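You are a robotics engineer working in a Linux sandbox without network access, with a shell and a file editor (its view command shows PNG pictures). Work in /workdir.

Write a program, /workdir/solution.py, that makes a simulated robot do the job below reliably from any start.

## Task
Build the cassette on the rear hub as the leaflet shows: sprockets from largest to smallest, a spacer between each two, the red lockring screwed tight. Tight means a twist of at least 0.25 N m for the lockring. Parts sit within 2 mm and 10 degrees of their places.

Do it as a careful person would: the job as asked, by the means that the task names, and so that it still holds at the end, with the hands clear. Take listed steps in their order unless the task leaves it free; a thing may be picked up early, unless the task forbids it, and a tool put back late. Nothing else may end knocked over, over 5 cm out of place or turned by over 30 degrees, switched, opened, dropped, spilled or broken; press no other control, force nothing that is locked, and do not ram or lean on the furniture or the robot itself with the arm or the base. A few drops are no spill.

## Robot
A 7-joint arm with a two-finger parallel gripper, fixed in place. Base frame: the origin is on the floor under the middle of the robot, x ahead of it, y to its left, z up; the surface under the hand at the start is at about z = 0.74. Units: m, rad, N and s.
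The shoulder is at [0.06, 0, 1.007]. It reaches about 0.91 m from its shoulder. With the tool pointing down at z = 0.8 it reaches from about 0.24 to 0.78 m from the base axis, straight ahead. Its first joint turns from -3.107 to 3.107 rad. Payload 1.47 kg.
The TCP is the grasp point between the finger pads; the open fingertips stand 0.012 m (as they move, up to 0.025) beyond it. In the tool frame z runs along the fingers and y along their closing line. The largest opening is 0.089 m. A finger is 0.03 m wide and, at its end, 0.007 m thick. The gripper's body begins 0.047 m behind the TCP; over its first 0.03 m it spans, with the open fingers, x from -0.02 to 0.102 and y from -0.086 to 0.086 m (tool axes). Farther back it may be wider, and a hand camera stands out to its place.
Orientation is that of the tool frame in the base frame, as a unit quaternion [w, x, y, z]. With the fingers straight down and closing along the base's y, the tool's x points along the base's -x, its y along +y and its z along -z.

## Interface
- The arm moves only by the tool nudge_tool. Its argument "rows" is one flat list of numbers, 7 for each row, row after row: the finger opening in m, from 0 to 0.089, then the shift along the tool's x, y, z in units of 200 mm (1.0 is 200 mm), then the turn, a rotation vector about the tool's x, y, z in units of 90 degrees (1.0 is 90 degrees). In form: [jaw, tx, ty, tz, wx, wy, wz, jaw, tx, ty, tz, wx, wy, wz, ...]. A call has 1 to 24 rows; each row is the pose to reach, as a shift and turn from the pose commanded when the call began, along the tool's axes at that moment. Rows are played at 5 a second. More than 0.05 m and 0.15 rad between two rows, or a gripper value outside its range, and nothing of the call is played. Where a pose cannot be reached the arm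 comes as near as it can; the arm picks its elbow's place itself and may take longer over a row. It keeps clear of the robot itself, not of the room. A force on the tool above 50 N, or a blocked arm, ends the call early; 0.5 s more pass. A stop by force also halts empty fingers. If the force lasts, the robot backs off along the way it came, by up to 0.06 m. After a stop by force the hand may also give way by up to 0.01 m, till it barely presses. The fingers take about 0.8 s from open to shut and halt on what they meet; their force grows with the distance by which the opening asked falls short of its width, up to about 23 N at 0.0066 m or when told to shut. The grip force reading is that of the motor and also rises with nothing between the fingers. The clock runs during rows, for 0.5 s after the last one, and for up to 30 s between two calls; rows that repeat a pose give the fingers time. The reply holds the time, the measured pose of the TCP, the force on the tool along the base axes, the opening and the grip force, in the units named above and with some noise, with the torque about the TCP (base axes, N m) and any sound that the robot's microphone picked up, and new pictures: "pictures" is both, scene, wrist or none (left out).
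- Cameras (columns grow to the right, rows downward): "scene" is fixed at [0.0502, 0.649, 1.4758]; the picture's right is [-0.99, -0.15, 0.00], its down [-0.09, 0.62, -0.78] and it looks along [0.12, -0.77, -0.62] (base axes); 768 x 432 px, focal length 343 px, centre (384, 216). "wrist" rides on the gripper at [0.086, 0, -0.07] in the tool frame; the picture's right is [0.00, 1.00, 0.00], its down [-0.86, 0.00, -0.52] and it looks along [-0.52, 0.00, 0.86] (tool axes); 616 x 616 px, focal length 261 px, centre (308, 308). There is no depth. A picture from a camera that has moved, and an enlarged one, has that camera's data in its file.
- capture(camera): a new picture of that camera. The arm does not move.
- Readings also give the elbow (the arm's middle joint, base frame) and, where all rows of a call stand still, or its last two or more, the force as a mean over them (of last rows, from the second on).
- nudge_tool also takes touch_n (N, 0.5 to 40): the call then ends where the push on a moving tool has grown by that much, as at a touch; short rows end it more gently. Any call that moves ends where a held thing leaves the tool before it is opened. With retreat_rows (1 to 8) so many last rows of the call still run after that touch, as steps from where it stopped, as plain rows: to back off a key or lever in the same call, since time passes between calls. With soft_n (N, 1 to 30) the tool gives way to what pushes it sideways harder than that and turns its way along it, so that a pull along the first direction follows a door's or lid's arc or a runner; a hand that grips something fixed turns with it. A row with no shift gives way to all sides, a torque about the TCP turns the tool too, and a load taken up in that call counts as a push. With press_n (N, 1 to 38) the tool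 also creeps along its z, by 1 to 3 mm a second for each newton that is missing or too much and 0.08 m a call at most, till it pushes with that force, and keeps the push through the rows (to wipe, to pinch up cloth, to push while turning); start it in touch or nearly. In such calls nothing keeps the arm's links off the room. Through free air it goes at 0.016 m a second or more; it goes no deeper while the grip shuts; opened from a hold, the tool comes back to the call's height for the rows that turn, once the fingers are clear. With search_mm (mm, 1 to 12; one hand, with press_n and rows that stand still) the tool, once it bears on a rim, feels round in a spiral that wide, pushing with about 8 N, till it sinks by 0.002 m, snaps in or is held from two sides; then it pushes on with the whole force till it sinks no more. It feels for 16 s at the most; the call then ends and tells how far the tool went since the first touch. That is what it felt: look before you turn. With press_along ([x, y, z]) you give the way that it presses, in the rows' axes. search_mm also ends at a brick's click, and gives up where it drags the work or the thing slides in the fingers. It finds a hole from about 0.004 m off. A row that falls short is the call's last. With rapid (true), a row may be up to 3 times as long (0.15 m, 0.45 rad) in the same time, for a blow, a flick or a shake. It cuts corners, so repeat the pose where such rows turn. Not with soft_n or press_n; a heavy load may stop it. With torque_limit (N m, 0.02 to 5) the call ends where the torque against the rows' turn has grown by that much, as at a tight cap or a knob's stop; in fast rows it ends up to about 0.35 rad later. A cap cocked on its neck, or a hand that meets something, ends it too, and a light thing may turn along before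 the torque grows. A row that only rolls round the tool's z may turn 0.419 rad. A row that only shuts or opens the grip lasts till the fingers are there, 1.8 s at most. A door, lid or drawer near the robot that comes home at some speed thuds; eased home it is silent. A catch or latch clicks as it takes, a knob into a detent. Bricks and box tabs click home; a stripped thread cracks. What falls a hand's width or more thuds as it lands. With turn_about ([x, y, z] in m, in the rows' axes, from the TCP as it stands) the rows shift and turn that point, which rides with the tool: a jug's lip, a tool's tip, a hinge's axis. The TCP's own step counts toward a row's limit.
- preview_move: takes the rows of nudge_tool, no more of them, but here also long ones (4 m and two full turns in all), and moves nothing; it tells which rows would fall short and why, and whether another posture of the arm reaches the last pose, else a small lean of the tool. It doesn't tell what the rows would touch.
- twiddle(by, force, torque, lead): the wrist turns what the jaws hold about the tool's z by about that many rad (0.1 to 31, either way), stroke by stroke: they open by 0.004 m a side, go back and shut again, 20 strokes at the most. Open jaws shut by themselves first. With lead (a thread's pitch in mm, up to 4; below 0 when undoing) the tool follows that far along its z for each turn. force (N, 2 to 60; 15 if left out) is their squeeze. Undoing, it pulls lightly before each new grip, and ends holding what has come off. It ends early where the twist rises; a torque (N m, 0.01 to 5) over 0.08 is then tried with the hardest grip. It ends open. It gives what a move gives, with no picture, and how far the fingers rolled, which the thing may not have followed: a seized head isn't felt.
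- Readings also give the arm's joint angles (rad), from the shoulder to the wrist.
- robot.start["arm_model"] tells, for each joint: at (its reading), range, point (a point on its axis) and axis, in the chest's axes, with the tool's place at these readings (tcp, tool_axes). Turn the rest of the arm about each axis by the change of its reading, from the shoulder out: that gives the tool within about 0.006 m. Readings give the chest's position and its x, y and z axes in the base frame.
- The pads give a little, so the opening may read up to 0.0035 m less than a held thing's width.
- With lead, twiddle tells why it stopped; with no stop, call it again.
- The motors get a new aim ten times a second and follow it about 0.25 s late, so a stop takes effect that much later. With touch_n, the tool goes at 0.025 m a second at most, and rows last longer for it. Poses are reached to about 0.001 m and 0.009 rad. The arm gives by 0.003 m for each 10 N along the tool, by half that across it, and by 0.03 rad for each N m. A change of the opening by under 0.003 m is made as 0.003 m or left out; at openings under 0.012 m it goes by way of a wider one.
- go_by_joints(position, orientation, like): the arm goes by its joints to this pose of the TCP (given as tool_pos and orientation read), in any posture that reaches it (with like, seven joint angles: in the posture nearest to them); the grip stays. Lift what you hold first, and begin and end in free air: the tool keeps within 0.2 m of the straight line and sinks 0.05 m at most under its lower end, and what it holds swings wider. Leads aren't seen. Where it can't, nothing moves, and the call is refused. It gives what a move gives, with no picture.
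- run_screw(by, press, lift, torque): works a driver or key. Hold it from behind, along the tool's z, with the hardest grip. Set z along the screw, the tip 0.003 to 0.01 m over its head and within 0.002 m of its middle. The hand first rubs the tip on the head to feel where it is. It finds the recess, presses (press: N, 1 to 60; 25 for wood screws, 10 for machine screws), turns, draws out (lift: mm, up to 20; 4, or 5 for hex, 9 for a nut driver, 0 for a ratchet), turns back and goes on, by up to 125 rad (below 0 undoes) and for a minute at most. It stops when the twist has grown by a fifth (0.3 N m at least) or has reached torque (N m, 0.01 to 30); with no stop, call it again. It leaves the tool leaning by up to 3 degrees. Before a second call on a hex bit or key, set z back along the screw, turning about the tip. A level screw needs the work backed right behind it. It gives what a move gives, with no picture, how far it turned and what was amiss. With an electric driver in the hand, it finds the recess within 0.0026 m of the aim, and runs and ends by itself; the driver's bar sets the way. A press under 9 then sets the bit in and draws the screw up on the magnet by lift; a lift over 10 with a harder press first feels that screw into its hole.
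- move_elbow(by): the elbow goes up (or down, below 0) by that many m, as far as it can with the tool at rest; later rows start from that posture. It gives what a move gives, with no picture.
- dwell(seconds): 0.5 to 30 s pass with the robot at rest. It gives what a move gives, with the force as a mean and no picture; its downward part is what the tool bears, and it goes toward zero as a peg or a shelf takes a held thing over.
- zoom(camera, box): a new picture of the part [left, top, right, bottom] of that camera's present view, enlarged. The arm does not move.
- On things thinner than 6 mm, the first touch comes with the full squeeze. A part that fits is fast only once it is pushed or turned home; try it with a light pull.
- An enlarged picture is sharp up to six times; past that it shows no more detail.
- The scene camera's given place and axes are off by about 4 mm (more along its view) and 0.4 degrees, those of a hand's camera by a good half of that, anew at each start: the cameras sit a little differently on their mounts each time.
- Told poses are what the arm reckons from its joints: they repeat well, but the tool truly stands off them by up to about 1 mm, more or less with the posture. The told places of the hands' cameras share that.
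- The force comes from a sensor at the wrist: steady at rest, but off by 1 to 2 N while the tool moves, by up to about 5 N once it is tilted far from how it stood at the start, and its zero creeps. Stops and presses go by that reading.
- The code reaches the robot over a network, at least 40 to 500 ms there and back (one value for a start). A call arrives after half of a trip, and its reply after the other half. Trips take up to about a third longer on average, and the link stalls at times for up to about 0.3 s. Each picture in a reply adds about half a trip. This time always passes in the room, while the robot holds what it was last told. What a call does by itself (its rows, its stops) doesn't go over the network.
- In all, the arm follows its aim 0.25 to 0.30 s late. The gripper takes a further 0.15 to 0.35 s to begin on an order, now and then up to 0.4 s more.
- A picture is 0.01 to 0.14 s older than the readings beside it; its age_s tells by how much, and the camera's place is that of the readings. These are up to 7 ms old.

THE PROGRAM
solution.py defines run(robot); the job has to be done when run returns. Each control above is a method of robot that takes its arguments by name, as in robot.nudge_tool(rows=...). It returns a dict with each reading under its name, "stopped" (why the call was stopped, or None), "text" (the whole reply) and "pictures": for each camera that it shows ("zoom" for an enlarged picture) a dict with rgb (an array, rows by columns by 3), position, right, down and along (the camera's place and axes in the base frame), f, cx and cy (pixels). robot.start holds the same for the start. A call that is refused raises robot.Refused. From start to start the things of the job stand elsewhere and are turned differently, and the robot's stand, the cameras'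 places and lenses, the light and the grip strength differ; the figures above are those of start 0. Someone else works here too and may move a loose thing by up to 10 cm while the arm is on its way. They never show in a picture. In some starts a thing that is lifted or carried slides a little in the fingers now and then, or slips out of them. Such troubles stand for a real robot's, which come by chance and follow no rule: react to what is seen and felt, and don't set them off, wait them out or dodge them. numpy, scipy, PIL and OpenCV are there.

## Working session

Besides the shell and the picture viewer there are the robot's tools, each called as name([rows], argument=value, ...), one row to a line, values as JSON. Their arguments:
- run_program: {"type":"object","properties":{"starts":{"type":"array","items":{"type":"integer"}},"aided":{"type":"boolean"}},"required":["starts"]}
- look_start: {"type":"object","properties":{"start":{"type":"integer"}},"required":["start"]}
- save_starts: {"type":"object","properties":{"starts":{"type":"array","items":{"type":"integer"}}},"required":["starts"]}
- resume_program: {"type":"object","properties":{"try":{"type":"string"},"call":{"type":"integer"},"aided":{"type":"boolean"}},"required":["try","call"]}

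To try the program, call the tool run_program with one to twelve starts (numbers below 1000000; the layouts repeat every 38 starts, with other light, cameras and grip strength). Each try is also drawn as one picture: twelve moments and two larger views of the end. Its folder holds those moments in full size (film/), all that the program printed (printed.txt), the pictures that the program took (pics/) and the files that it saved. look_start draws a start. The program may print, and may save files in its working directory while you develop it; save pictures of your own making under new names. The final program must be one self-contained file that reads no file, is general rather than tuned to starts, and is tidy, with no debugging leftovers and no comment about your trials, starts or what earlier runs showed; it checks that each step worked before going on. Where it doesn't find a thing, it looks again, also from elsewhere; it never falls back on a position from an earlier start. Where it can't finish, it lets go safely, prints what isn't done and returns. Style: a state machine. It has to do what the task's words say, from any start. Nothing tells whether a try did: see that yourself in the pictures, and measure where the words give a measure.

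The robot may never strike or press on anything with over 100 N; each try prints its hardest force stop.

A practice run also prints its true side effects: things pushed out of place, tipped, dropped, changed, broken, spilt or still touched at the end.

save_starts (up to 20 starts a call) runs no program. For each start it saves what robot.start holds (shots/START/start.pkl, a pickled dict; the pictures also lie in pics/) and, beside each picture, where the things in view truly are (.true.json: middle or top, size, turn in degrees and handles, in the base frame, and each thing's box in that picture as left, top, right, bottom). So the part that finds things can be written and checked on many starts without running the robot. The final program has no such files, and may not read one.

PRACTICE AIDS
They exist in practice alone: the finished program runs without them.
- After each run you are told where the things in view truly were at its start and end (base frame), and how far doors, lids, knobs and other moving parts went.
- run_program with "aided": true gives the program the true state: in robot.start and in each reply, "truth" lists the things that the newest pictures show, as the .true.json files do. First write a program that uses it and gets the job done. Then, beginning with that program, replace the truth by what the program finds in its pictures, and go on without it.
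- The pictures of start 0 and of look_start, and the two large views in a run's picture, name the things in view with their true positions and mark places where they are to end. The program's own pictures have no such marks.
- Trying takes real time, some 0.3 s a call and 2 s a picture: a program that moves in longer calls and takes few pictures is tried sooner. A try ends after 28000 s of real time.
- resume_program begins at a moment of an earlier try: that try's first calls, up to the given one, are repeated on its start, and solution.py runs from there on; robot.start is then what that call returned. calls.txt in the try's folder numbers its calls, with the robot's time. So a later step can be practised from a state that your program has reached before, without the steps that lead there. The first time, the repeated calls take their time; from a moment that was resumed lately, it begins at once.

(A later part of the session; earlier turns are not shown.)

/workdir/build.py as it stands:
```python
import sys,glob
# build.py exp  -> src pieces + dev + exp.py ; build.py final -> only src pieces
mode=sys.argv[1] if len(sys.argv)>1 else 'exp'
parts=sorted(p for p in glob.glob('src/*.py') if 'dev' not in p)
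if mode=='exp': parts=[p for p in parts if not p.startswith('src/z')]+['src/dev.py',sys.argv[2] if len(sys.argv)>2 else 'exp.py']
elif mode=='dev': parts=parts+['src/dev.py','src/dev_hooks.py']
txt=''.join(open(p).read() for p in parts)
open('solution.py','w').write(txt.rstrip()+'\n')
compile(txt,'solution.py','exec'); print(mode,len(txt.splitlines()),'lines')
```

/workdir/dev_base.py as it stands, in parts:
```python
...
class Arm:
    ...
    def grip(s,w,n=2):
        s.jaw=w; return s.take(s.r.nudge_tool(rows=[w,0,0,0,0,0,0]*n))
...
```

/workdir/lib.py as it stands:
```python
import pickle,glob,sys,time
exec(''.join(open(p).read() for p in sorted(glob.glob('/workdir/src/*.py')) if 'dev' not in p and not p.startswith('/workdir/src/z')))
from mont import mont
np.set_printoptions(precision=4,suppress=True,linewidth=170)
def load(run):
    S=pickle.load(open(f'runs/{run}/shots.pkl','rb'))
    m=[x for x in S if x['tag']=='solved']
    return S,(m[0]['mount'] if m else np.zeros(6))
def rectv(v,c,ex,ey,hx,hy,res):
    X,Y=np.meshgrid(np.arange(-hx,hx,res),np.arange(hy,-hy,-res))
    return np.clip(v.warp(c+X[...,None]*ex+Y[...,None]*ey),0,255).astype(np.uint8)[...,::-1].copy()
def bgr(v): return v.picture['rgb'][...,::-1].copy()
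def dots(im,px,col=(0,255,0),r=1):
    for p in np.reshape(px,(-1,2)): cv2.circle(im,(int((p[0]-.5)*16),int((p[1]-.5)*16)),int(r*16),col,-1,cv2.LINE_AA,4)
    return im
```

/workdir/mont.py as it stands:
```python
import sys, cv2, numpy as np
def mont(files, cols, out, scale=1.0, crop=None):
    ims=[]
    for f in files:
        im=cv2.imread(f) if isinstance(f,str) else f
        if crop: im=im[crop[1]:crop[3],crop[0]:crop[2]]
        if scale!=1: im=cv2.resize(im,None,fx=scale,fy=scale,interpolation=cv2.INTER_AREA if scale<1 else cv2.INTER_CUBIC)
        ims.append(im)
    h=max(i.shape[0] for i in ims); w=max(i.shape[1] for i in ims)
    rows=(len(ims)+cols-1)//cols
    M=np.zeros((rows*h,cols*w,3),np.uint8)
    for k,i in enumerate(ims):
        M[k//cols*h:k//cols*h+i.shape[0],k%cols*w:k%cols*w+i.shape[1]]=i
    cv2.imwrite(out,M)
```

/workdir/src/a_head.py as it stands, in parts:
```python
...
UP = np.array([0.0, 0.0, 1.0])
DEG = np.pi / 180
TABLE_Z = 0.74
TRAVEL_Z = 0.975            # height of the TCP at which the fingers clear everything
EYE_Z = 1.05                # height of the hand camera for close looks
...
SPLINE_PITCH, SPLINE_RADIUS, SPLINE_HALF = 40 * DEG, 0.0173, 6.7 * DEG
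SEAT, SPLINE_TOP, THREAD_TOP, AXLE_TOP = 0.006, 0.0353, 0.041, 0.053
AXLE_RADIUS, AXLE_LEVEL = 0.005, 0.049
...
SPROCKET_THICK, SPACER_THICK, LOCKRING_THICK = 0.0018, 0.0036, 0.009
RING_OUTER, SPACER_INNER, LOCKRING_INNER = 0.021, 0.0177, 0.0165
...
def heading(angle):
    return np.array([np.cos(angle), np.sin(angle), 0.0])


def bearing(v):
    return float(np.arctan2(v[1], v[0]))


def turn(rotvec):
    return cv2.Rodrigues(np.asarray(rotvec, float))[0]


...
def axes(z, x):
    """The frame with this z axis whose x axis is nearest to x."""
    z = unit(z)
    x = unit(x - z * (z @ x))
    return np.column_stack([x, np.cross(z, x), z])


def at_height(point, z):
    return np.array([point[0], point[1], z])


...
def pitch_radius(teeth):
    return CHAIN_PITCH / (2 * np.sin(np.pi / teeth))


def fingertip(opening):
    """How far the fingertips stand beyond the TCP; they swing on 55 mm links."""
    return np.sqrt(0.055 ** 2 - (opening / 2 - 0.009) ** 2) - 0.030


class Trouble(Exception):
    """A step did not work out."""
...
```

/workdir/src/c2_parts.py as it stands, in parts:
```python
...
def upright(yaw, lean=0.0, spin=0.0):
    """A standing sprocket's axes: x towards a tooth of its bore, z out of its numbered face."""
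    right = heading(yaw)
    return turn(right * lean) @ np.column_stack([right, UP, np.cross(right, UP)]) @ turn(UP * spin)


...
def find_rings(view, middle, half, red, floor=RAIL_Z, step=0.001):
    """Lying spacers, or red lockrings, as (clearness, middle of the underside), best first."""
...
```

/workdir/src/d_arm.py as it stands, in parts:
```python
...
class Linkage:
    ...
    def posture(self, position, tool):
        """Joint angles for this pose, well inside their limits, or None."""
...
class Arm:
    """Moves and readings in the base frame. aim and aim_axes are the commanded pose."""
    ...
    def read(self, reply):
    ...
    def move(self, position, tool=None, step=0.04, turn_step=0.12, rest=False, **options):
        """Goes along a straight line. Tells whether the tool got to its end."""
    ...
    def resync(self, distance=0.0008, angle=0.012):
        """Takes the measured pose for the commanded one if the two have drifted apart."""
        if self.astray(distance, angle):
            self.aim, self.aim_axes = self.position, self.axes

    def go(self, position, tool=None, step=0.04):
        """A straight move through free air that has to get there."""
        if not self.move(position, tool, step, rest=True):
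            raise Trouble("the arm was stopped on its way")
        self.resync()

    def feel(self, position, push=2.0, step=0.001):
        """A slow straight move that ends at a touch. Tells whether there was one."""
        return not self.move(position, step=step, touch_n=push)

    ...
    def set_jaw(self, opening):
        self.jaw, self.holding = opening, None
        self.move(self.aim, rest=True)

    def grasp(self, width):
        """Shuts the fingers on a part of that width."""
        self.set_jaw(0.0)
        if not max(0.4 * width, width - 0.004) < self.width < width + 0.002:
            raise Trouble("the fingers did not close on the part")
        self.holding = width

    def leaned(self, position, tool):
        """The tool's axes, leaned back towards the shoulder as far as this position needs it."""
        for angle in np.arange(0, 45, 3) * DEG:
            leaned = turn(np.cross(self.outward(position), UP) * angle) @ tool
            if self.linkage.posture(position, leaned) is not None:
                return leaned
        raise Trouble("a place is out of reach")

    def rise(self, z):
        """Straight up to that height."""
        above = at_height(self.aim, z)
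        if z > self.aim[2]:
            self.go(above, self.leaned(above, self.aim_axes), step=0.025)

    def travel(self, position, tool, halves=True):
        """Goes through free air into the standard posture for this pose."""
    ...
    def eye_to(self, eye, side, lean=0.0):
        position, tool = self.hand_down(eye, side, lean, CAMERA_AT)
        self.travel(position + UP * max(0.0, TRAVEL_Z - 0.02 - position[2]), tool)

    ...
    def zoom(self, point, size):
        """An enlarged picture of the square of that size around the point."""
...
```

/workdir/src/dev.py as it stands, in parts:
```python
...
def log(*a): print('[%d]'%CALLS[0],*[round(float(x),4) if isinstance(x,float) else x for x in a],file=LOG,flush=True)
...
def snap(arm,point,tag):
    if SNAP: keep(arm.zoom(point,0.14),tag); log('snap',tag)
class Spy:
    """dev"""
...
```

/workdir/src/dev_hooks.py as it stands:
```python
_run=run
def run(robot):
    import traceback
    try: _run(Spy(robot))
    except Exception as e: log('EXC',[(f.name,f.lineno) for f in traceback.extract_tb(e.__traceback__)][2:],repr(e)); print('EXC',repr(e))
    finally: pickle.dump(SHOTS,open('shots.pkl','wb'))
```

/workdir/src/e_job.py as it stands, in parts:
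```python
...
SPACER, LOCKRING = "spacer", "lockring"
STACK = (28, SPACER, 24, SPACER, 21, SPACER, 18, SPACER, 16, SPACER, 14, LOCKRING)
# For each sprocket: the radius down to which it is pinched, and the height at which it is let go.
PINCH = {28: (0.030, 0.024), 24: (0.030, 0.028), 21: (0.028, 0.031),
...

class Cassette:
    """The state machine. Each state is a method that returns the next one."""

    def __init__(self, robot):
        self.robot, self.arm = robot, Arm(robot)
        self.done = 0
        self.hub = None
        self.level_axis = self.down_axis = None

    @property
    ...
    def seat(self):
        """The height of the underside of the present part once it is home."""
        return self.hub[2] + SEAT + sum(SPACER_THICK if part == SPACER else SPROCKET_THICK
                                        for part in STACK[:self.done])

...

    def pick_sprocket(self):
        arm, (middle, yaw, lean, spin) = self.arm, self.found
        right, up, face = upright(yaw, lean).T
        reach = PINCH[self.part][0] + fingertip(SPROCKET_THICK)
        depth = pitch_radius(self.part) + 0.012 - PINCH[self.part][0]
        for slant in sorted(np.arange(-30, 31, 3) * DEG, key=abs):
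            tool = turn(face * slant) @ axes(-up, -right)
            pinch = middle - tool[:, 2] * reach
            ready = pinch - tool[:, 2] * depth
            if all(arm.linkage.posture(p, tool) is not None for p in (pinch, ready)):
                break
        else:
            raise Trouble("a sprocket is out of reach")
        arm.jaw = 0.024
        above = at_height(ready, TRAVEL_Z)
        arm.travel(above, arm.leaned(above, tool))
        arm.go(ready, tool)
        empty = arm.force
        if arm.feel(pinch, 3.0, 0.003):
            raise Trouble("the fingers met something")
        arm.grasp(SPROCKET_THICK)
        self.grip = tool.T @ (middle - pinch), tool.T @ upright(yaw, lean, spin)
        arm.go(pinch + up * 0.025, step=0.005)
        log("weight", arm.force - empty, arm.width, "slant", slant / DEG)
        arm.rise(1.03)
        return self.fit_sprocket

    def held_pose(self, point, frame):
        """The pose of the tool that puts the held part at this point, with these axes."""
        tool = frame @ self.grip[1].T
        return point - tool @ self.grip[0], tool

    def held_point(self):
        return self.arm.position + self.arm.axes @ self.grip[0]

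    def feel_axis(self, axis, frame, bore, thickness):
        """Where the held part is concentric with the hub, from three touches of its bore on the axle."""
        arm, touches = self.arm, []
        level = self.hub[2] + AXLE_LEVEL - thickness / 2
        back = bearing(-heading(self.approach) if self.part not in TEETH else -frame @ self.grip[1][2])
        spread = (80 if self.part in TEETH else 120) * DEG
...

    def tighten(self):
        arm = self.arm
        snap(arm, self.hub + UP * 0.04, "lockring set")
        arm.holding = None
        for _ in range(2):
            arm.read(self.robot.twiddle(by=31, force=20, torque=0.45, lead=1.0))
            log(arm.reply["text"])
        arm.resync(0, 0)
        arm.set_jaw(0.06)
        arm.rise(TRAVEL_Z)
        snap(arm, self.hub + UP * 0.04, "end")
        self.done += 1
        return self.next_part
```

```bash
cd /workdir && cut -c1-130 runs/023_start2/log.txt | grep -v "snap\|opened\|pressed\|gripped" | head -42; cat runs/021_start8/log.txt | cut -c1-150 | head -32; cat exp.py | head -50
```

```text
[17] hub [ 0.7101 -0.0499  0.8523] 9.9881 [-0.0015 -0.0013  0.0015 -0.0033 -0.0013 -0.0012] 0.0001
[17] == part 28
[19] rack (array([0.66, 0.19, 0.75]), np.float64(4.974188368183839))
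[21] sprocket [0.7212 0.1471 0.8069] [284.2698   2.7879  10.1999] 0.5645
[26] weight [-0.24  0.02 -1.14] 0.0021 slant 0.0
[38] felt [-0.0053 -0.0051  0.    ] 0.012 [0.     0.     0.     0.0001]
[42] lowered False [-0.0053 -0.005   0.025 ] [-0.11  0.1   0.25]
[52] == part spacer
[54] ring (0.9224550127983093, array([ 0.6688, -0.2034,  0.757 ])) [0.0007 0.0034 0.    ]
[68] felt [-0.0007  0.0008  0.    ] 0.0131 [0.     0.     0.     0.0002]
[72] lowered True [-0.0003  0.0009  0.0121] 0.0043 [-0.27  0.02  0.8 ]
[80] == part 24
[82] sprocket [0.6903 0.2679 0.7988] [284.354    2.8322  10.171 ] 0.6882
[87] weight [-0.13 -0.01 -0.67] 0.0021 slant 0.0
[94] lowered True [-0.0051 -0.005   0.0411] [ 0.21 -0.04  1.46]
[101] felt [-0.0001 -0.0004  0.    ] 0.0125 [ 0.0002 -0.0003  0.0002  0.0003]
[104] lowered False [-0.0001 -0.0009  0.0275] [-0.12  0.    0.24]
[113] == part spacer
[115] ring (0.9254445433616638, array([ 0.5993, -0.1722,  0.757 ])) [0.0005 0.0032 0.    ]
[126] lowered True [-0.0002  0.0006  0.0175] 0.0043 [-0.34  0.04  0.99]
[133] == part 21
[135] sprocket [0.6421 0.2558 0.7932] [284.2642   2.7372  10.3591] 0.6804
[140] weight [-0.13 -0.08 -0.43] 0.0021 slant 0.0
[145] lowered True [-0.0008  0.      0.0396] [-1.19  0.    1.  ]
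[152] felt [-0.0013  0.0005  0.    ] 0.0126 [ 0.0001 -0.      0.0001  0.0003]
[155] lowered False [-0.0014  0.0005  0.0314] [-0.21  0.23  0.08]
[164] == part spacer
[166] ring (0.9027541875839233, array([ 0.638 , -0.2717,  0.757 ])) [0.0011 0.0039 0.    ]
[177] lowered True [-0.0001  0.0008  0.0233] 0.0047 [-0.19  0.    1.06]
[184] == part 18
[186] sprocket [0.6732 0.1346 0.7875] [284.398    2.5835  10.1037] 0.6462
[191] weight [-0.24  0.02 -0.6 ] 0.0021 slant 0.0
[196] lowered True [-0.0012  0.0009  0.0412] [-0.04  0.1   1.68]
[203] felt [-0.0032 -0.0029  0.    ] 0.0116 [-0.     -0.     -0.     -0.0002]
[206] lowered False [-0.003  -0.003   0.0333] [-0.28 -0.01  0.68]
[215] == part spacer
[217] ring (0.9194666147232056, array([ 0.5684, -0.2407,  0.757 ])) [0.0007 0.0032 0.    ]
[227] lowered True [-0.0002  0.0003  0.0318] 0.0078 [ 0.81 -0.53 -0.27]
[234] == part 16
[236] sprocket [0.627  0.123  0.7834] [284.358   -0.0435  10.0948] 0.8299
[241] weight [-0.23  0.   -0.21] 0.0021 slant 0.0
[246] lowered False [-0.0034 -0.0028  0.0391] [-0.41 -0.17  3.06]
[2] 0 (False, array([-0.02,  0.  , -1.53]), 0.0019) down True 21.5 [ 0.18  0.1  -0.43] 0.0019 40.3
[7] 1 (False, array([-0.22, -0.1 , -1.33]), 0.0019) down True 0.1 [-0.32  0.    0.37] 0.0019 50.6
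[12] 2 (False, array([ 0.08,  0.1 , -1.83]), 0.0019) down True 0.2 [-0.02  0.    0.07] 0.0019 60.7
[17] 3 (False, array([ 0.08,  0.2 , -1.53]), 0.0019) down True -0.1 [-0.02  0.1   0.17] 0.0019 71.0
[22] 4 (False, array([-0.22, -0.1 , -1.63]), 0.0019) down True 19.4 [-0.22 -0.1   0.17] 0.0019 79.4
[27] 5 (False, array([-0.12,  0.  , -1.43]), 0.0019) down True 0.4 [-0.12 -0.1  -0.03] 0.0019 89.7
[32] 6 (False, array([-0.12,  0.2 , -1.63]), 0.0019) down True 0.5 [-0.32  0.2   0.27] 0.0019 100.1
[37] 7 (False, array([ 0.08,  0.2 , -1.63]), 0.0019) down True 3.0 [-0.62  0.3   0.47] 0.0019 110.1
[42] 8 (False, array([-0.42, -0.3 , -1.53]), 0.0019) down True -0.2 [-0.32  0.1   0.17] 0.0019 120.5
[47] 9 (False, array([-0.32, -0.3 , -1.43]), 0.0019) down True -0.4 [-0.12  0.1   0.37] 0.0019 130.8
[52] 10 (False, array([-0.02,  0.  , -1.43]), 0.0019) down True -0.2 [-0.72  0.2   0.47] 0.0019 141.1
[57] 11 (False, array([-0.22,  0.2 , -1.73]), 0.0019) down True -0.2 [-0.22 -0.1   0.07] 0.0019 151.4
[62] 12 (False, array([-0.22,  0.3 , -1.53]), 0.0019) down True -0.4 [-0.32  0.    0.17] 0.0019 162.2
[67] 13 (False, array([-0.42,  0.2 , -1.53]), 0.0019) down True 20.9 [-0.62 -0.6   0.27] 0.0019 170.4
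[71] push 1 0.1 [-0.35 -0.01  2.11] 24.8
[72] push 2 0.1 [-0.83  0.03  4.05] 24.8
[73] push 3 0.1 [-1.61  0.22  6.04] 24.5
[74] push 4 0.1 [-2.17 -0.4   7.62] 25.1
[75] push 5 0.0 [-2.93  0.15  9.65] 24.9
[76] push 6 0.1 [-2.64  0.44 10.81] 24.8
[77] push 7 -0.4 [-3.64  0.56 12.89] 24.9
[78] push 8 -0.4 [-3.66  0.43 14.3 ] 24.7
[79] push 9 -0.4 [-4.09  0.46 15.97] 24.5
[80] push 10 -4.8 [-6.01  0.96 24.05] 24.7
[81] push 11 -6.7 [-5.41  1.51 22.34] 24.2
[82] push 12 -7.3 [-6.02  1.33 23.29] 24.6
def run(robot):
    robot=Spy(robot); arm=Arm(robot); arm.jaw=0.0
    tool=arm.axes; up=-tool[:,2]; p=arm.aim; F0=arm.force
    for k in range(14):
        t=arm.feel(p+up*0.025,3.0,0.005); a=(t,arm.force-F0,arm.width)
        if t: arm.move(p+up*0.025,step=0.002)
        t2=arm.feel(p-up*0.003,3.5,0.002); log(k,a,'down',t2,round((arm.position-p)@up*1e3,1),arm.force-F0,arm.width,arm.reply['t'])
        arm.set_jaw(0.024); arm.go(p); arm.set_jaw(0.0)
    # friction: push the sprocket down into its slot
    for k in range(1,13):
        arm.move(p-up*0.001*k*1.01,rest=True); log('push',k,round((arm.position-p)@up*1e3,1),arm.force-F0,arm.reply['grip_force'])
```

```bash
cd /workdir
python3 - <<'E'
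s=open('src/e_job.py').read()
a=s.index("# For each sprocket: the radius"); b=s.index("class Cassette")
s=s[:a]+'''PINCH_RADIUS = 0.0195       # the fingertips reach this near to a sprocket's middle
FINGER_BULK = 0.0123        # thickness of the finger that lies under a level sprocket
CLEAR_Z = TABLE_Z + 0.135   # fingertips at this height clear the rack's sprockets


'''+s[b:]
s=s.replace("        self.level_axis = self.down_axis = None\n","")
a=s.index("    def pick_sprocket"); 
s=s[:a]+'''    def pick_sprocket(self):
        arm, (middle, yaw, lean, spin) = self.arm, self.found
        right, up, face = upright(yaw, lean).T
        reach = PINCH_RADIUS + fingertip(SPROCKET_THICK)
        depth = pitch_radius(self.part) + 0.012 - PINCH_RADIUS
        for slant in sorted(np.arange(-30, 31, 3) * DEG, key=abs):
            tool = turn(face * slant) @ axes(-up, -right)
            pinch = middle - tool[:, 2] * reach
            ready = pinch - tool[:, 2] * depth
            if all(arm.linkage.posture(p, tool) is not None for p in (pinch, ready)):
                break
        else:
            raise Trouble("a sprocket is out of reach")
        arm.jaw = 0.024
        above = at_height(ready, TRAVEL_Z)
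        arm.travel(above, arm.leaned(above, tool))
        arm.go(at_height(ready, max(ready[2], CLEAR_Z + 0.025)), tool)
        empty = arm.force
        if arm.feel(ready, 3.0, 0.005) or arm.feel(pinch, 3.0, 0.003):
            raise Trouble("the fingers met something")
        arm.grasp(SPROCKET_THICK)
        self.grip = tool.T @ (middle - pinch), tool.T @ upright(yaw, lean, spin)
        arm.go(pinch + up * 0.025, step=0.005)
        log("weight", arm.force - empty, arm.width, "slant", slant / DEG)
        arm.rise(1.03)
        return self.carry_sprocket

    def held_pose(self, point, frame):
        """The pose of the tool that puts the held part at this point, with these axes."""
        tool = frame @ self.grip[1].T
        return point - tool @ self.grip[0], tool

    def held_point(self):
        return self.arm.position + self.arm.axes @ self.grip[0]

    def over_hub(self, height):
        return self.held_pose(self.hub + UP * height, self.frame)

    def shift_grip(self, shift):
        """Notes that the held part lies off by this much from where it was thought to be."""
        self.grip = self.grip[0] + self.arm.aim_axes.T @ shift, self.grip[1]

    def lower_to(self, height, push):
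        """Lowers the held part along the hub. Tells the height of a touch, or None."""
        if self.arm.feel(self.over_hub(height)[0], push):
            return self.held_point()[2] - self.hub[2]

    def centre_on_axle(self, level, bore, angles):
        """Touches the axle with the held part's bore in three directions and corrects the grip."""
        arm = self.arm
        for _ in range(3):
            touches = []
            for angle in angles:
                arm.go(*self.over_hub(level), step=0.005)
                if not arm.feel(arm.aim + 0.026 * heading(angle), 1.5, 0.0012):
                    raise Trouble("the axle was not felt")
                touches.append((self.held_point() - self.hub)[:2])
            fit = least_squares(lambda v: np.r_[np.linalg.norm(touches - v[:2], axis=1) - v[2],
                                                0.5 * (v[2] - bore + AXLE_RADIUS)],
                                np.r_[0.0, 0.0, bore], x_scale=0.001)
            self.shift_grip(-np.r_[fit.x[:2], 0.0])
            log("felt", -arm.aim_axes.T @ np.r_[fit.x[:2], 0.0] * 1000, fit.x[2], fit.fun)
            arm.go(*self.over_hub(level), step=0.005)
            if np.linalg.norm(fit.x[:2]) < 0.005 and abs(fit.fun).max() < 0.0006:
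                return
        raise Trouble("the axle was not felt clearly")

    def carry_sprocket(self):
        arm = self.arm
        spins = self.spline + SPLINE_PITCH * (np.arange(9) + 0.5)
        self.frame = max((turn(UP * spin) for spin in spins),
                         key=lambda frame: (frame @ self.grip[1].T)[:, 2] @ heading(self.approach))
        arm.travel(*self.over_hub(1.03 - self.hub[2]))
        for _ in range(3):
            arm.go(*self.over_hub(AXLE_TOP + 0.008))
            if self.lower_to(AXLE_LEVEL, 2.0) is None:
                return self.fit_sprocket
            log("on the axle")
            arm.go(*self.over_hub(AXLE_TOP + 0.008))
            self.shift_grip(0.013 * arm.aim_axes[:, 2])
        raise Trouble("the bore does not find the axle")

    def fit_sprocket(self):
        arm = self.arm
        below = self.seat() - self.hub[2] - SPACER_THICK
        release = max(0.026, below + FINGER_BULK + 0.0018)
        for _ in range(3):
            back = bearing(-arm.aim_axes[:, 2])
            self.centre_on_axle(AXLE_LEVEL, 0.0169, back + np.array([-80, 0, 80]) * DEG)
            free = arm.force
            touch = self.lower_to(release, 4.0)
            log("lowered", touch, release, arm.force - free)
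            if touch is None or touch < max(THREAD_TOP - 0.002, release + 0.001):
                break
        else:
            raise Trouble("the sprocket does not go on")
        arm.jaw, arm.holding = 0.010, None
        arm.move(arm.aim + UP * 0.003, rest=True)
        log("opened", arm.force - free, arm.width)
        arm.go(arm.aim - arm.aim_axes[:, 2] * 0.05, step=0.008)
        arm.go(at_height(arm.aim, 1.0))
        return self.press_home

    def press_home(self):
        arm = self.arm
        axis = self.hub
        arm.jaw = 0.038
        tips = fingertip(arm.jaw)
        if self.part != SPACER:
            above = at_height(axis, TRAVEL_Z)
            arm.travel(above, arm.leaned(above, self.hub_tool))
        arm.go(at_height(axis, self.hub[2] + AXLE_TOP + tips), self.hub_tool)
        top = self.seat() + (SPACER_THICK if self.part == SPACER else SPROCKET_THICK)
        free = arm.force
        touched = arm.feel(at_height(axis, top + tips - 0.006), 4.0, 0.0012)
        gap = arm.position[2] - tips - top
        log("pressed", touched, gap, arm.force - free, arm.width)
        if not -0.001 < gap < 0.0016:
            snap(arm, self.hub + UP * 0.02, "not home")
            raise Trouble("not home")
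        arm.rise(TRAVEL_Z)
        self.done += 1
        return self.next_part

    def find_ring(self):
        arm, (_, yaw) = self.arm, self.board
        guess = min(self.rings[self.part], key=lambda ring: np.linalg.norm(ring - self.hub))
        arm.jaw = 0.056
        arm.eye_to(at_height(guess, EYE_Z), heading(yaw))
        rings = find_rings(arm.zoom(guess, 0.1), guess, 0.04, self.part == LOCKRING, step=0.00025)
        log("ring", rings[0], rings[0][1] - guess)
        self.found = guess[:] = rings[0][1]
        return self.pick_ring

    def pick_ring(self):
        arm, ring, (_, yaw) = self.arm, self.found, self.board
        tips = fingertip(2 * RING_OUTER)
        tool = axes(-UP, heading(yaw))
        lift = 0.001 if self.part == LOCKRING else -0.004
        pinch = ring + UP * (tips + lift)
        above = at_height(pinch, TRAVEL_Z)
        arm.travel(above, arm.leaned(above, tool))
        arm.go(pinch + UP * 0.025, tool)
        if arm.feel(pinch, 3.0, 0.003):
            raise Trouble("the fingers met something")
        arm.grasp(2 * RING_OUTER)
        self.grip = tool.T @ (ring - pinch), tool.T
        arm.go(pinch + UP * 0.02, step=0.005)
        log("gripped", arm.width)
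        arm.rise(TRAVEL_Z)
        return self.fit_ring

    def fit_ring(self):
        arm = self.arm
        self.frame = self.hub_tool @ self.grip[1]
        position, tool = self.over_hub(TRAVEL_Z - self.hub[2])
        arm.travel(position, arm.leaned(position, tool))
        arm.go(*self.over_hub(AXLE_TOP + 0.012))
        if self.lower_to(AXLE_LEVEL - 0.0015, 2.0) is not None:
            raise Trouble("the ring does not find the axle")
        bore = LOCKRING_INNER if self.part == LOCKRING else SPACER_INNER
        for _ in range(3):
            self.centre_on_axle(AXLE_LEVEL - 0.0015, bore, self.approach + np.array([0, 120, 240]) * DEG)
            free = arm.force
            touch = self.lower_to(self.seat() - self.hub[2], 2.5)
            log("lowered", touch, self.seat() - self.hub[2], arm.force - free)
            if self.part == LOCKRING:
                return self.tighten
            if touch is None or touch < THREAD_TOP - 0.0035:
                break
        else:
            raise Trouble("the spacer does not go on")
        arm.set_jaw(0.052)
        arm.rise(self.hub[2] + AXLE_TOP + 0.025)
        self.rings[SPACER] = [ring for ring in self.rings[SPACER] if np.linalg.norm(ring - self.found) > 0.01]
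        return self.press_home

'''+s[s.index("    def tighten"):]
open('src/e_job.py','w').write(s)
E
python3 build.py dev
```

```text
dev 911 lines
```

run_program(starts=[0,2,4])

```text
start 0: the program ran to its end; ended at 725 s after 306 calls; force stops 0; side effects: none; picture: runs/024_start0/film.png
truly, at the start (base frame, m): twenty-eight tooth sprocket middle [0.709, 0.019, 0.806], turned -72.0 degrees; sprocket spacer middle [0.586, -0.303, 0.759], turned -125.0 degrees; twenty-four tooth sprocket middle [0.67, 0.138, 0.798], turned -72.0 degrees; sprocket spacer middle [0.543, -0.365, 0.759], turned -125.0 degrees; twenty-one tooth sprocket middle [0.623, 0.122, 0.793], turned -72.0 degrees; sprocket spacer middle [0.499, -0.426, 0.759], turned -125.0 degrees; eighteen tooth sprocket middle [0.663, 0.003, 0.787], turned -72.0 degrees; sprocket spacer middle [0.648, -0.347, 0.759], turned -125.0 degrees; sixteen tooth sprocket middle [0.617, -0.012, 0.783], turned -71.0 degrees; sprocket spacer middle [0.605, -0.409, 0.759], turned -125.0 degrees; fourteen tooth sprocket middle [0.577, 0.107, 0.779], turned -71.0 degrees; lockring middle [0.561, -0.47, 0.761], turned -125.0 degrees
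truly, at the end (base frame, m): twenty-eight tooth sprocket middle [0.66, -0.199, 0.859], turned 151.0 degrees; twenty-four tooth sprocket middle [0.66, -0.2, 0.864], turned 150.0 degrees; twenty-one tooth sprocket middle [0.66, -0.2, 0.87], turned 151.0 degrees; eighteen tooth sprocket middle [0.66, -0.2, 0.875], turned 151.0 degrees; sixteen tooth sprocket middle [0.66, -0.2, 0.881], turned 151.0 degrees; fourteen tooth sprocket middle [0.75, 0.009, 0.753], turned 164.0 degrees; lockring middle [0.561, -0.47, 0.761], turned -125.0 degrees; sprocket rack middle [0.645, 0.061, 0.751], turned -71.0 degrees; spacer board middle [0.574, -0.387, 0.748], turned -125.0 degrees
EXC AssertionError()

start 2: the program ran to its end; ended at 923 s after 357 calls; force stops 0; side effects: none; picture: runs/024_start2/film.png
truly, at the start (base frame, m): twenty-eight tooth sprocket middle [0.721, 0.147, 0.806], turned -76.0 degrees; sprocket spacer middle [0.599, -0.173, 0.759], turned -114.0 degrees; twenty-four tooth sprocket middle [0.69, 0.268, 0.798], turned -76.0 degrees; sprocket spacer middle [0.568, -0.241, 0.759], turned -114.0 degrees; twenty-one tooth sprocket middle [0.642, 0.256, 0.793], turned -76.0 degrees; sprocket spacer middle [0.538, -0.309, 0.759], turned -114.0 degrees; eighteen tooth sprocket middle [0.673, 0.135, 0.787], turned -76.0 degrees; sprocket spacer middle [0.669, -0.204, 0.759], turned -114.0 degrees; sixteen tooth sprocket middle [0.626, 0.123, 0.783], turned -76.0 degrees; sprocket spacer middle [0.638, -0.272, 0.759], turned -114.0 degrees; fourteen tooth sprocket middle [0.595, 0.244, 0.779], turned -76.0 degrees; lockring middle [0.607, -0.341, 0.761], turned -114.0 degrees
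truly, at the end (base frame, m): twenty-eight tooth sprocket middle [0.71, -0.05, 0.859], turned 149.0 degrees; twenty-four tooth sprocket middle [0.71, -0.05, 0.864], turned 150.0 degrees; twenty-one tooth sprocket middle [0.71, -0.05, 0.87], turned 150.0 degrees; eighteen tooth sprocket middle [0.71, -0.05, 0.875], turned 151.0 degrees; sixteen tooth sprocket middle [0.71, -0.05, 0.881], turned 150.0 degrees; fourteen tooth sprocket middle [0.71, -0.05, 0.886], turned 149.0 degrees; lockring middle [0.71, -0.05, 0.892], turned -66.0 degrees; leaflet middle [0.888, 0.09, 0.873], turned -89.0 degrees; spacer board middle [0.603, -0.257, 0.748], turned -114.0 degrees; sprocket rack middle [0.66, 0.193, 0.751], turned -76.0 degrees
EXC Trouble('a place is out of reach')

start 4: the program ran to its end; ended at 98 s after 54 calls; force stops 1, the hardest at 68 N; side effects: cs cog28 is still touched; picture: runs/024_start4/film.png
truly, at the start (base frame, m): twenty-eight tooth sprocket middle [0.725, -0.084, 0.806], turned -109.0 degrees; sprocket spacer middle [0.485, -0.336, 0.759], turned -61.0 degrees; twenty-four tooth sprocket middle [0.766, 0.034, 0.798], turned -109.0 degrees; sprocket spacer middle [0.521, -0.402, 0.759], turned -61.0 degrees; twenty-one tooth sprocket middle [0.719, 0.051, 0.793], turned -109.0 degrees; sprocket spacer middle [0.557, -0.468, 0.759], turned -61.0 degrees; eighteen tooth sprocket middle [0.679, -0.068, 0.787], turned -109.0 degrees; sprocket spacer middle [0.551, -0.3, 0.759], turned -61.0 degrees; sixteen tooth sprocket middle [0.633, -0.052, 0.783], turned -109.0 degrees; sprocket spacer middle [0.587, -0.365, 0.759], turned -61.0 degrees; fourteen tooth sprocket middle [0.674, 0.066, 0.779], turned -109.0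 degrees; lockring middle [0.624, -0.431, 0.761], turned -61.0 degrees
truly, at the end (base frame, m): twenty-eight tooth sprocket middle [0.66, -0.25, 0.862], turned 110.0 degrees; sprocket spacer middle [0.485, -0.336, 0.759], turned -61.0 degrees; twenty-four tooth sprocket middle [0.766, 0.034, 0.798], turned -110.0 degrees; sprocket spacer middle [0.521, -0.402, 0.759], turned -61.0 degrees; sprocket spacer middle [0.557, -0.468, 0.759], turned -61.0 degrees; eighteen tooth sprocket middle [0.679, -0.068, 0.787], turned -109.0 degrees; sprocket spacer middle [0.551, -0.3, 0.759], turned -61.0 degrees; sprocket spacer middle [0.587, -0.365, 0.759], turned -61.0 degrees; lockring middle [0.624, -0.431, 0.761], turned -61.0 degrees; spacer board middle [0.554, -0.384, 0.748], turned -61.0 degrees; sprocket rack middle [0.7, -0.011, 0.751], turned -109.0 degrees; leaflet middle [0.949, -0.308, 0.873], turned -98.0 degrees
EXC Trouble('the arm was stopped on its way')
```

```bash
cd /workdir && for s in 0 2 4; do echo "-- $s"; grep "felt\|SLIP\|EXC\|on the axle" runs/024_start$s/log.txt | cut -c1-60 | tr '\n' ';' | tr -s ' ' | sed 's/\.\([0-9]\)[0-9]*/.\1/g'; echo; done; grep "lowered\|pressed" runs/024_start2/log.txt | cut -c1-70| tr -s ' ' | tr '\n' ';'; echo; tail -32 runs/024_start2/log.txt | grep -v "^joint\|^elbow\|^chest\|^orient" | cut -c1-420 | tail -22; tail -8 runs/024_start4/trace.txt | cut -c1-260; grep -B3 "left the tool" runs/024_start0/trace.txt | cut -c1-240
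```

```text
-- 0
[39] felt [0.4 0. 0.2] 0.0 [ 0.0 -0. 0.;[67] felt [ 0.4 -1.0 0. ] 0.0 [0. 0. 0.;[90] on the axle;[99] felt [-1.7 -0. 4.6] 0.0 [-0. -0. ;[127] felt [ 0.4 -1.5 0. ] 0.0 [0. 0. 0;[154] felt [ 0.2 -0. 0.8] 0.0 [ 0.0 -0. ;[181] felt [ 0.5 -1.4 0. ] 0.0 [0. 0. 0. 0.];[207] felt [0.2 0. 0.5] 0.0 [ 0.0 -0. 0;[234] felt [ 0.4 -1.1 0. ] 0.0 [0. 0. 0;[260] felt [-0.1 -0. 2.0] 0.0 [-0. 0. -0. -0.;[286] felt [ 1.3 -1.4 0. ] 0.0 [0. 0. 0;[303] SLIP carry_sprocket [ 0.6 -0.1 1.0] 719.8;[306] EXC [('find_sprocket', 671)] AssertionError();
-- 2
[40] felt [0.9 0. 0.4] 0.0 [ 0.0 -0. 0.;[68] felt [1.2 0.3 0.0] 0.0 [0. 0. 0. ;[97] felt [ 1.0 -0. 1.3] 0.0 [ 0.0 -0. ;[125] felt [0.8 0.5 0. ] 0.0 [0. 0. 0. ;[152] felt [4.4 0. 3.5] 0.0 [-0. -0. -0;[159] felt [-0.0 0. -0.1] 0.0 [ 0.0 -0.0;[167] felt [0.1 0. 0.5] 0.0 [ 0.0 -0. 0;[194] felt [1.0 0.2 0. ] 0.0 [0. 0. 0. ;[221] felt [0.5 0. 0.5] 0.0 [ 0.0 -0. 0;[248] felt [1.4 0.2 0. ] 0.0 [0. 0. 0. ;[274] felt [ 1.6 -0. 0.9] 0.0 [ 0.0 -0. ;[300] felt [0.6 0.1 0. ] 0.0 [0. 0. 0. ;[325] felt [1.6 0. 0.1] 0.0 [ 0.0 -0. 0;[351] felt [0.6 0.3 0.0] 0.0 [0. 0. 0. ;[357] EXC [('tighten', 862), ('rise', 515), ('leaned', 509)];
-- 4
[39] felt [1.3 0. 0.5] 0.0 [ 0.0 -0. 0.;[54] EXC [('pick_ring', 818), ('go', 480)] Trouble('the arm ;
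[43] lowered None 0.026 [-0.04 -0.27 0.08];[50] pressed True -0.0003 [-0.38 -0.07 1.08] 0.038;[71] lowered 0.0119 0.0078 [-0.08 0.12 0.54];[76] pressed True -0.0004 [-0.53 0.22 0.92] 0.0377;[100] lowered None 0.026 [ 0.75 -0.24 -0.13];[107] pressed True 0.0001 [-0.04 0.12 0.55] 0.038;[128] lowered 0.0173 0.0132 [-0.17 0.14 0.96];[133] pressed True -0.0003 [-0.33 -0.2 0.75] 0.0377;[161] lowered 0.039 0.0273 [-0.44 0.21 0.17];[169] lowered 0.0322 0.0273 [0.02 0.09 0.1 ];[176] pressed True 0.0001 [-0.26 0. 1.11] 0.038;[197] lowered 0.0227 0.0186 [0.06 0.21 0.57];[202] pressed True 0.0 [-0.02 0.29 0.77] 0.0377;[223] lowered None 0.0327 [-0.31 0.16 0.92];[230] pressed True 0.0002 [-0.64 -0.01 0.92] 0.038;[250] lowered 0.0283 0.024 [-0.14 0.14 0.97];[255] pressed True -0.0003 [-0.12 -0.23 1.09] 0.0377;[276] lowered None 0.0381 [-0.14 0.13 1.26];[282] pressed True 0.0002 [-0.42 0.11 1.06] 0.038;[302] lowered 0.0339 0.0294 [0.29 0.12 0.5 ];[306] pressed True -0.0004 [-0.49 0.17 0.6 ] 0.0377;[327] lowered None 0.0435 [-0.66 0.31 0.89];[333] pressed True 0.0 [-0.76 0.27 1.21] 0.038;[353] lowered 0.0381 0.0348 [0.14 0.21 0.11];
[351] felt [0.6901 0.351  0.0008] 0.0117 [0.     0.     0.     0.0001]
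[353] lowered 0.0381 0.0348 [0.14 0.21 0.11]
[354] snap lockring set
[355] t: 850.1
tool_pos: [0.7103, -0.05, 0.9121]
wrist_force: [0.0, 0.0, -0.2]
mean force: [-0.14, -0.07, -0.17]
wrist_torque: [0.01, -0.01, 0.01]
gripper_width: 0.0611
grip_force: 0.1
fingers rolled: 17.977
strokes: 7
[356] t: 921.5
tool_pos: [0.7115, -0.0491, 0.9121]
wrist_force: [0.2, -0.2, -0.4]
mean force: [0.15, -0.41, -0.21]
wrist_torque: [0.02, 0.03, 0.01]
gripper_width: 0.0616
grip_force: 0.0
fingers rolled: 15.708
strokes: 6
[357] EXC [('tighten', 862), ('rise', 515), ('leaned', 509)] Trouble('a place is out of reach')
47 nudge_tool {} (4, [38.0, 0.0, 0.0, 45.7, 0.0, 0.0, 0.0]) -> 80.9 [0.6593, -0.2503, 0.9297] F [-0.21, -0.22, -0.44] T [0.04, -0.07, 0.0] w 0.0381 J  
48 nudge_tool {'touch_n': 4.0} (22, [38.0, 0.0, 0.0, 26.2, 0.0, 0.0, 0.0]) -> 85.9 [0.6594, -0.2501, 0.9033] F [-0.1, -0.3, -0.4] T [0.05, -0.02, 0.0] w 0.0381 J  
49 nudge_tool {'touch_n': 4.0} (21, [38.0, 0.0, 0.0, 25.0, 0.0, 0.0, 0.0]) -> 90.5 [0.6602, -0.2502, 0.8843] F [-0.5, 0.3, 0.6] T [-0.03, -0.07, 0.01] w 0.0381 J  stopped in row 20: the force on the tool changed by as much as was asked; the commanded pose now 
50 nudge_tool {} (6, [38.0, 0.0, 0.0, -90.7, 0.0, 0.0, 0.0]) -> 92.3 [0.6594, -0.2501, 0.9755] F [-0.31, -0.02, 0.03] T [0.03, -0.04, 0.01] w 0.0381 J  
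51 go_by_joints {}  -> 94.0 [0.5125, -0.2274, 0.9807] F [-0.1, 0.0, -0.1] T [0.0, -0.02, 0.0] w 0.0381 J [-0.417, 0.112, -0.051, 1.868, 0.007, 1.161, 0.623] 
52 zoom {'camera': 'wrist'}  -> None None F None T None w None J  
53 go_by_joints {}  -> 96.1 [0.5512, -0.2985, 0.9753] F [0.1, -0.1, 0.0] T [0.01, 0.0, 0.0] w 0.0381 J [-0.534, 0.349, -0.014, 1.564, 0.005, 1.225, 0.552] 
54 nudge_tool {} (7, [56.0, 0.0, 0.0, 173.3, 0.0, 0.0, 0.0]) -> 97.9 [0.5501, -0.299, 0.8146] F [-19.56, 2.92, 30.76] T [0.07, -0.18, 0.06] w 0.0559 J  stopped in row 7: the force on the tool passed its limit at 68 N (the readings are from after the stop); the
300 nudge_tool {} (3, [0.0, 0.0, 0.0, 0.0, 0.0, 0.0, 0.0]) -> 711.8 [0.5771, 0.1063, 0.8234] F [-0.08, 0.01, -0.29] T [-0.02, -0.02, -0.01] w 0.0021 J  
301 nudge_tool {} (7, [0.0, 0.0, -0.0, -25.0, 0.0, 0.0, 0.0]) -> 714.0 [0.5776, 0.1064, 0.8488] F [0.07, 0.12, -0.94] T [-0.03, -0.01, -0.02] w 0.0021 J  
302 nudge_tool {} (10, [0.0, -0.0, -0.9, -181.8, 0.0, 0.0, 0.0]) -> 716.9 [0.5771, 0.1069, 1.0299] F [-0.08, 0.04, -0.66] T [-0.02, -0.01, -0.01] w 0.0021 J  
303 go_by_joints {}  -> 719.8 [0.6335, -0.1471, 1.0104] F [-1.8, -6.3, 0.0] T [0.05, -0.08, 0.08] w 0.0 J [-0.667, 0.611, -0.005, 1.522, 1.269, 1.693, -0.599] the held thing left the tool; the commanded pose is now the measured one
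```

```bash
cd /workdir
sed -n '/^\[355\]/,/^\[356\]/p' runs/024_start2/log.txt | cut -c1-400 | grep -v "^joint\|^elbow\|^chest"; python3 - <<'E'
exec(open('lib.py').read())
S,_=load('024_start2')
ims=[cv2.resize(s['pic']['rgb'][...,::-1],(480,480),interpolation=cv2.INTER_AREA) for s in S if s['tag']=='lockring set']
z=[s for s in S if s['tag']=='zoom']
ims.append(cv2.resize(z[0]['pic']['rgb'][...,::-1],(480,480))); ims.append(cv2.resize(z[1]['pic']['rgb'][...,::-1],(480,480)))
mont(ims,3,'v/m.png')
E
ls runs/024_start2 runs/024_start2/film; ls v | head -50
```

```text
[355] t: 850.1
tool_pos: [0.7103, -0.05, 0.9121]
orientation: [-0.001, -0.044, 0.999, 0.008]
wrist_force: [0.0, 0.0, -0.2]
mean force: [-0.14, -0.07, -0.17]
wrist_torque: [0.01, -0.01, 0.01]
gripper_width: 0.0611
grip_force: 0.1
fingers rolled: 17.977
strokes: 7
[356] t: 921.5
runs/024_start2:
calls.txt
film
film.png
log.txt
pics
printed.txt
shots.pkl
solution.py
trace.txt

runs/024_start2/film:
00_0s.png
01_41s.png
02_66s.png
03_107s.png
04_155s.png
05_220s.png
06_272s.png
07_377s.png
08_520s.png
09_677s.png
10_753s.png
11_923s.png
h.pkl
m.png
m1.png
m2.png
x.pkl
```

View /workdir/v/m.png

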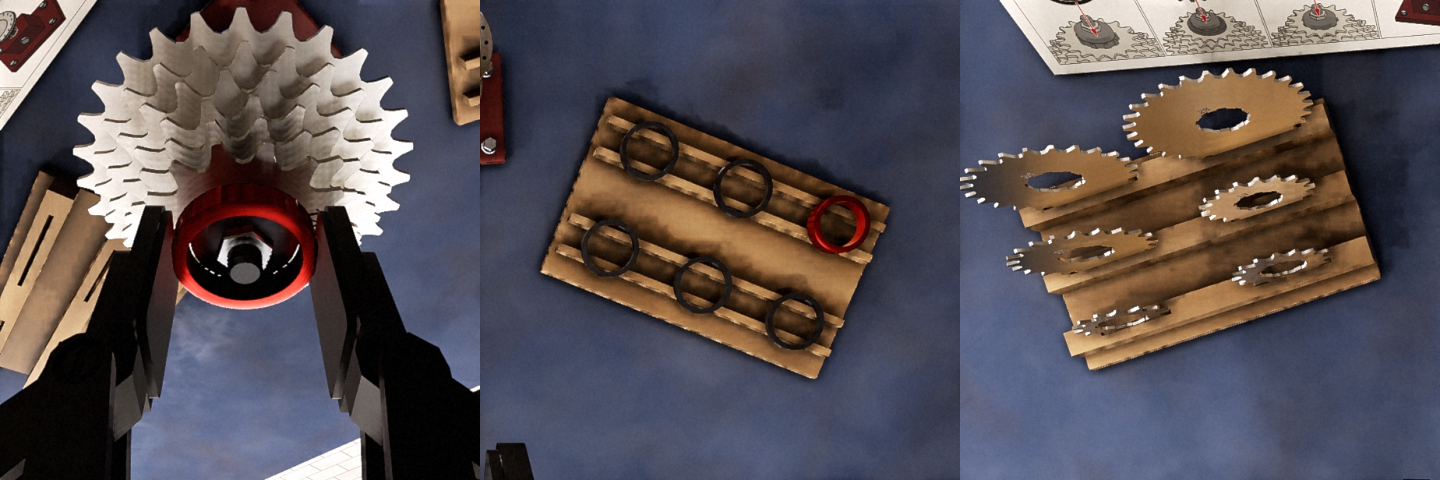

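```bash
cd /workdir && tail -6 runs/024_start2/calls.txt | cut -c1-200; tail -6 runs/024_start2/trace.txt | cut -c1-250; cat > exp.py <<'E'
def run(robot):
    robot=Spy(robot); arm=Arm(robot); arm.jaw=0.0
    def tr():
        r=robot.capture(camera='wrist'); log([t for t in r.get('truth',{}).get('things',[]) if 'lock' in t['name']] if isinstance(r.get('truth'),dict) else [t for t in r.get('truth',[]) if 'lock' in str(t)])
    tr()
    for k in range(4):
        arm.read(robot.twiddle(by=8, force=20, torque=0.45, lead=1.0)); r=arm.reply
        log({k:v for k,v in r.items() if k not in('text','pictures','truth','joint angles','elbow','chest position','chest axes')}); tr()
    arm.resync(0,0); arm.set_jaw(0.0); log('grip',arm.width,arm.reply['grip_force'],arm.torque)
    for k in range(12):
        arm.move(arm.aim,arm.aim_axes@turn(UP*0.03),rest=True); log(k,arm.torque,arm.force,bearing(arm.axes[:,0]))
    tr()
E
python3 build.py exp
```

```text
349 781.0 s nudge_tool
350 784.2 s nudge_tool
351 784.2 s zoom
352 850.1 s twiddle
353 921.5 s twiddle
354 922.7 s nudge_tool
352 nudge_tool {} (5, [0.0, -9.7, -6.5, -0.8, -0.2, -0.2, -0.0]) -> 781.0 [0.7105, -0.0496, 0.9254] F [-0.14, -0.01, -0.41] T [0.05, -0.01, 0.01] w 0.0408 J  
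353 nudge_tool {'touch_n': 2.5} (14, [0.0, -0.8, 0.1, 13.3, 0.0, 0.0, 0.0]) -> 784.2 [0.7097, -0.049, 0.9154] F [0.0, 0.2, -0.3] T [-0.04, 0.02, 0.01] w 0.0408 J  stopped in row 12: the force on the tool changed by as much as was asked; the commanded
354 zoom {'camera': 'wrist'}  -> None None F None T None w None J  
355 twiddle {'by': 31, 'force': 20, 'torque': 0.45, 'lead': 1.0}  -> 850.1 [0.7103, -0.05, 0.9121] F [-0.14, -0.07, -0.17] T [0.01, -0.01, 0.01] w 0.0611 J  
356 twiddle {'by': 31, 'force': 20, 'torque': 0.45, 'lead': 1.0}  -> 921.5 [0.7115, -0.0491, 0.9121] F [0.15, -0.41, -0.21] T [0.02, 0.03, 0.01] w 0.0616 J  
357 nudge_tool {} (3, [60.0, 0.0, 0.0, 0.0, 0.0, 0.0, 0.0]) -> 922.7 [0.7115, -0.0491, 0.9121] F [-0.03, -0.12, -0.29] T [0.04, -0.04, 0.0] w 0.0588 J  
exp 900 lines
```

resume_program(try="024_start2", call=353, aided=true)

```text
start 2: the program ran to its end; ended at 1104 s after 23 calls; force stops 0; side effects: cs lock is still touched; picture: runs/025_start2/film.png
truly, at the start (base frame, m): twenty-eight tooth sprocket middle [0.721, 0.147, 0.806], turned -76.0 degrees; sprocket spacer middle [0.599, -0.173, 0.759], turned -114.0 degrees; twenty-four tooth sprocket middle [0.69, 0.268, 0.798], turned -76.0 degrees; sprocket spacer middle [0.568, -0.241, 0.759], turned -114.0 degrees; twenty-one tooth sprocket middle [0.642, 0.256, 0.793], turned -76.0 degrees; sprocket spacer middle [0.538, -0.309, 0.759], turned -114.0 degrees; eighteen tooth sprocket middle [0.673, 0.135, 0.787], turned -76.0 degrees; sprocket spacer middle [0.669, -0.204, 0.759], turned -114.0 degrees; sixteen tooth sprocket middle [0.626, 0.123, 0.783], turned -76.0 degrees; sprocket spacer middle [0.638, -0.272, 0.759], turned -114.0 degrees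; fourteen tooth sprocket middle [0.595, 0.244, 0.779], turned -76.0 degrees; lockring middle [0.607, -0.341, 0.761], turned -114.0 degrees
truly, at the end (base frame, m): twenty-eight tooth sprocket middle [0.71, -0.05, 0.859], turned 149.0 degrees; twenty-four tooth sprocket middle [0.71, -0.05, 0.864], turned 148.0 degrees; twenty-one tooth sprocket middle [0.71, -0.05, 0.87], turned 150.0 degrees; eighteen tooth sprocket middle [0.676, 0.137, 0.787], turned -75.0 degrees; sixteen tooth sprocket middle [0.626, 0.123, 0.783], turned -76.0 degrees; sprocket spacer middle [0.71, -0.05, 0.873], turned -45.0 degrees; fourteen tooth sprocket middle [0.71, -0.05, 0.883], turned 150.0 degrees; lockring middle [0.71, -0.05, 0.892], turned -44.0 degrees; leaflet middle [0.888, 0.09, 0.873], turned -89.0 degrees; spacer board middle [0.603, -0.257, 0.748], turned -114.0 degrees; sprocket rack middle [0.659, 0.193, 0.751], turned -76.0 degrees
```

```bash
cd /workdir && cut -c1-560 runs/025_start2/log.txt
```

```text
[1] [{'name': 'lockring', 'centre': [0.71, -0.05, 0.892], 'size': [0.042, 0.041, 0.009], 'yaw': -44.0, 'tilt': 0, 'foot_top_z': [0.887, 0.896]}]
[2] {'stopped': None, 't': 962.1, 'tool_pos': [0.7101, -0.0498, 0.9144], 'orientation': [0.007, -0.696, 0.717, 0.009], 'wrist_force': [0.0, -0.2, -0.2], 'mean force': [0.05, -0.04, -0.25], 'wrist_torque': [0.03, -0.01, 0.01], 'gripper_width': 0.0616, 'grip_force': 0.2, 'fingers rolled': 7.994, 'strokes': 4}
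[3] [{'name': 'lockring', 'centre': [0.71, -0.05, 0.892], 'size': [0.042, 0.041, 0.009], 'yaw': -44.0, 'tilt': 0, 'foot_top_z': [0.887, 0.896]}]
[4] {'stopped': None, 't': 1006.6, 'tool_pos': [0.7105, -0.0502, 0.9142], 'orientation': [-0.014, 0.997, -0.081, -0.004], 'wrist_force': [-0.1, 0.1, -0.6], 'mean force': [0.03, -0.07, -0.3], 'wrist_torque': [-0.03, -0.02, 0.02], 'gripper_width': 0.0619, 'grip_force': 0.0, 'fingers rolled': 7.994, 'strokes': 4}
[5] [{'name': 'lockring', 'centre': [0.71, -0.05, 0.892], 'size': [0.042, 0.041, 0.009], 'yaw': -44.0, 'tilt': 0, 'foot_top_z': [0.887, 0.896]}]
[6] {'stopped': None, 't': 1040.0, 'tool_pos': [0.7104, -0.0495, 0.9143], 'orientation': [0.004, -0.587, 0.809, 0.015], 'wrist_force': [0.0, 0.0, 0.0], 'mean force': [-0.02, -0.1, -0.14], 'wrist_torque': [0.0, 0.0, 0.01], 'gripper_width': 0.0629, 'grip_force': 0.0, 'fingers rolled': 7.994, 'strokes': 4}
[7] [{'name': 'lockring', 'centre': [0.71, -0.05, 0.892], 'size': [0.042, 0.041, 0.009], 'yaw': -44.0, 'tilt': 0, 'foot_top_z': [0.887, 0.896]}]
[8] {'stopped': None, 't': 1087.3, 'tool_pos': [0.7111, -0.051, 0.9155], 'orientation': [-0.018, 0.977, -0.214, -0.005], 'wrist_force': [0.0, -0.1, -0.2], 'mean force': [0.07, -0.2, -0.12], 'wrist_torque': [0.02, 0.01, 0.0], 'gripper_width': 0.0629, 'grip_force': 0.1, 'fingers rolled': 7.994, 'strokes': 4}
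[9] [{'name': 'lockring', 'centre': [0.71, -0.05, 0.892], 'size': [0.042, 0.041, 0.009], 'yaw': -44.0, 'tilt': 0, 'foot_top_z': [0.887, 0.896]}]
[10] grip 0.0416 20.2 [0.   0.04 0.01]
[11] 0 [-0.03  0.    0.3 ] [ 0.14 -0.47 -0.11] -0.4475
[12] 1 [-0.02  0.02  0.25] [-0.58 -0.17  0.04] -0.4823
[13] 2 [-0.02  0.    0.25] [ 0.08 -0.3  -0.22] -0.507
[14] 3 [-0.02  0.03  0.22] [ 0.04 -0.32 -0.22] -0.5425
[15] 4 [-0.04  0.01  0.19] [ 0.07 -0.24 -0.05] -0.5755
[16] 5 [-0.07  0.02  0.16] [ 0.12 -0.05 -0.06] -0.6071
[17] 6 [0.01 0.01 0.13] [ 0.1  -0.12 -0.16] -0.6369
[18] 7 [-0.03  0.05  0.1 ] [ 0.25 -0.04 -0.24] -0.666
[19] 8 [0.02 0.01 0.03] [-0.08 -0.18 -0.18] -0.7001
[20] 9 [ 0.02 -0.01  0.01] [-0.09 -0.43  0.36] -0.7343
[21] 10 [0.02 0.01 0.13] [-0.24 -0.44 -0.1 ] -0.7596
[22] 11 [ 0.   -0.04  0.2 ] [-0.14 -0.57 -0.2 ] -0.7793
[23] [{'name': 'lockring', 'centre': [0.71, -0.05, 0.892], 'size': [0.042, 0.041, 0.009], 'yaw': -44.0, 'tilt': 0, 'foot_top_z': [0.887, 0.896]}]
```

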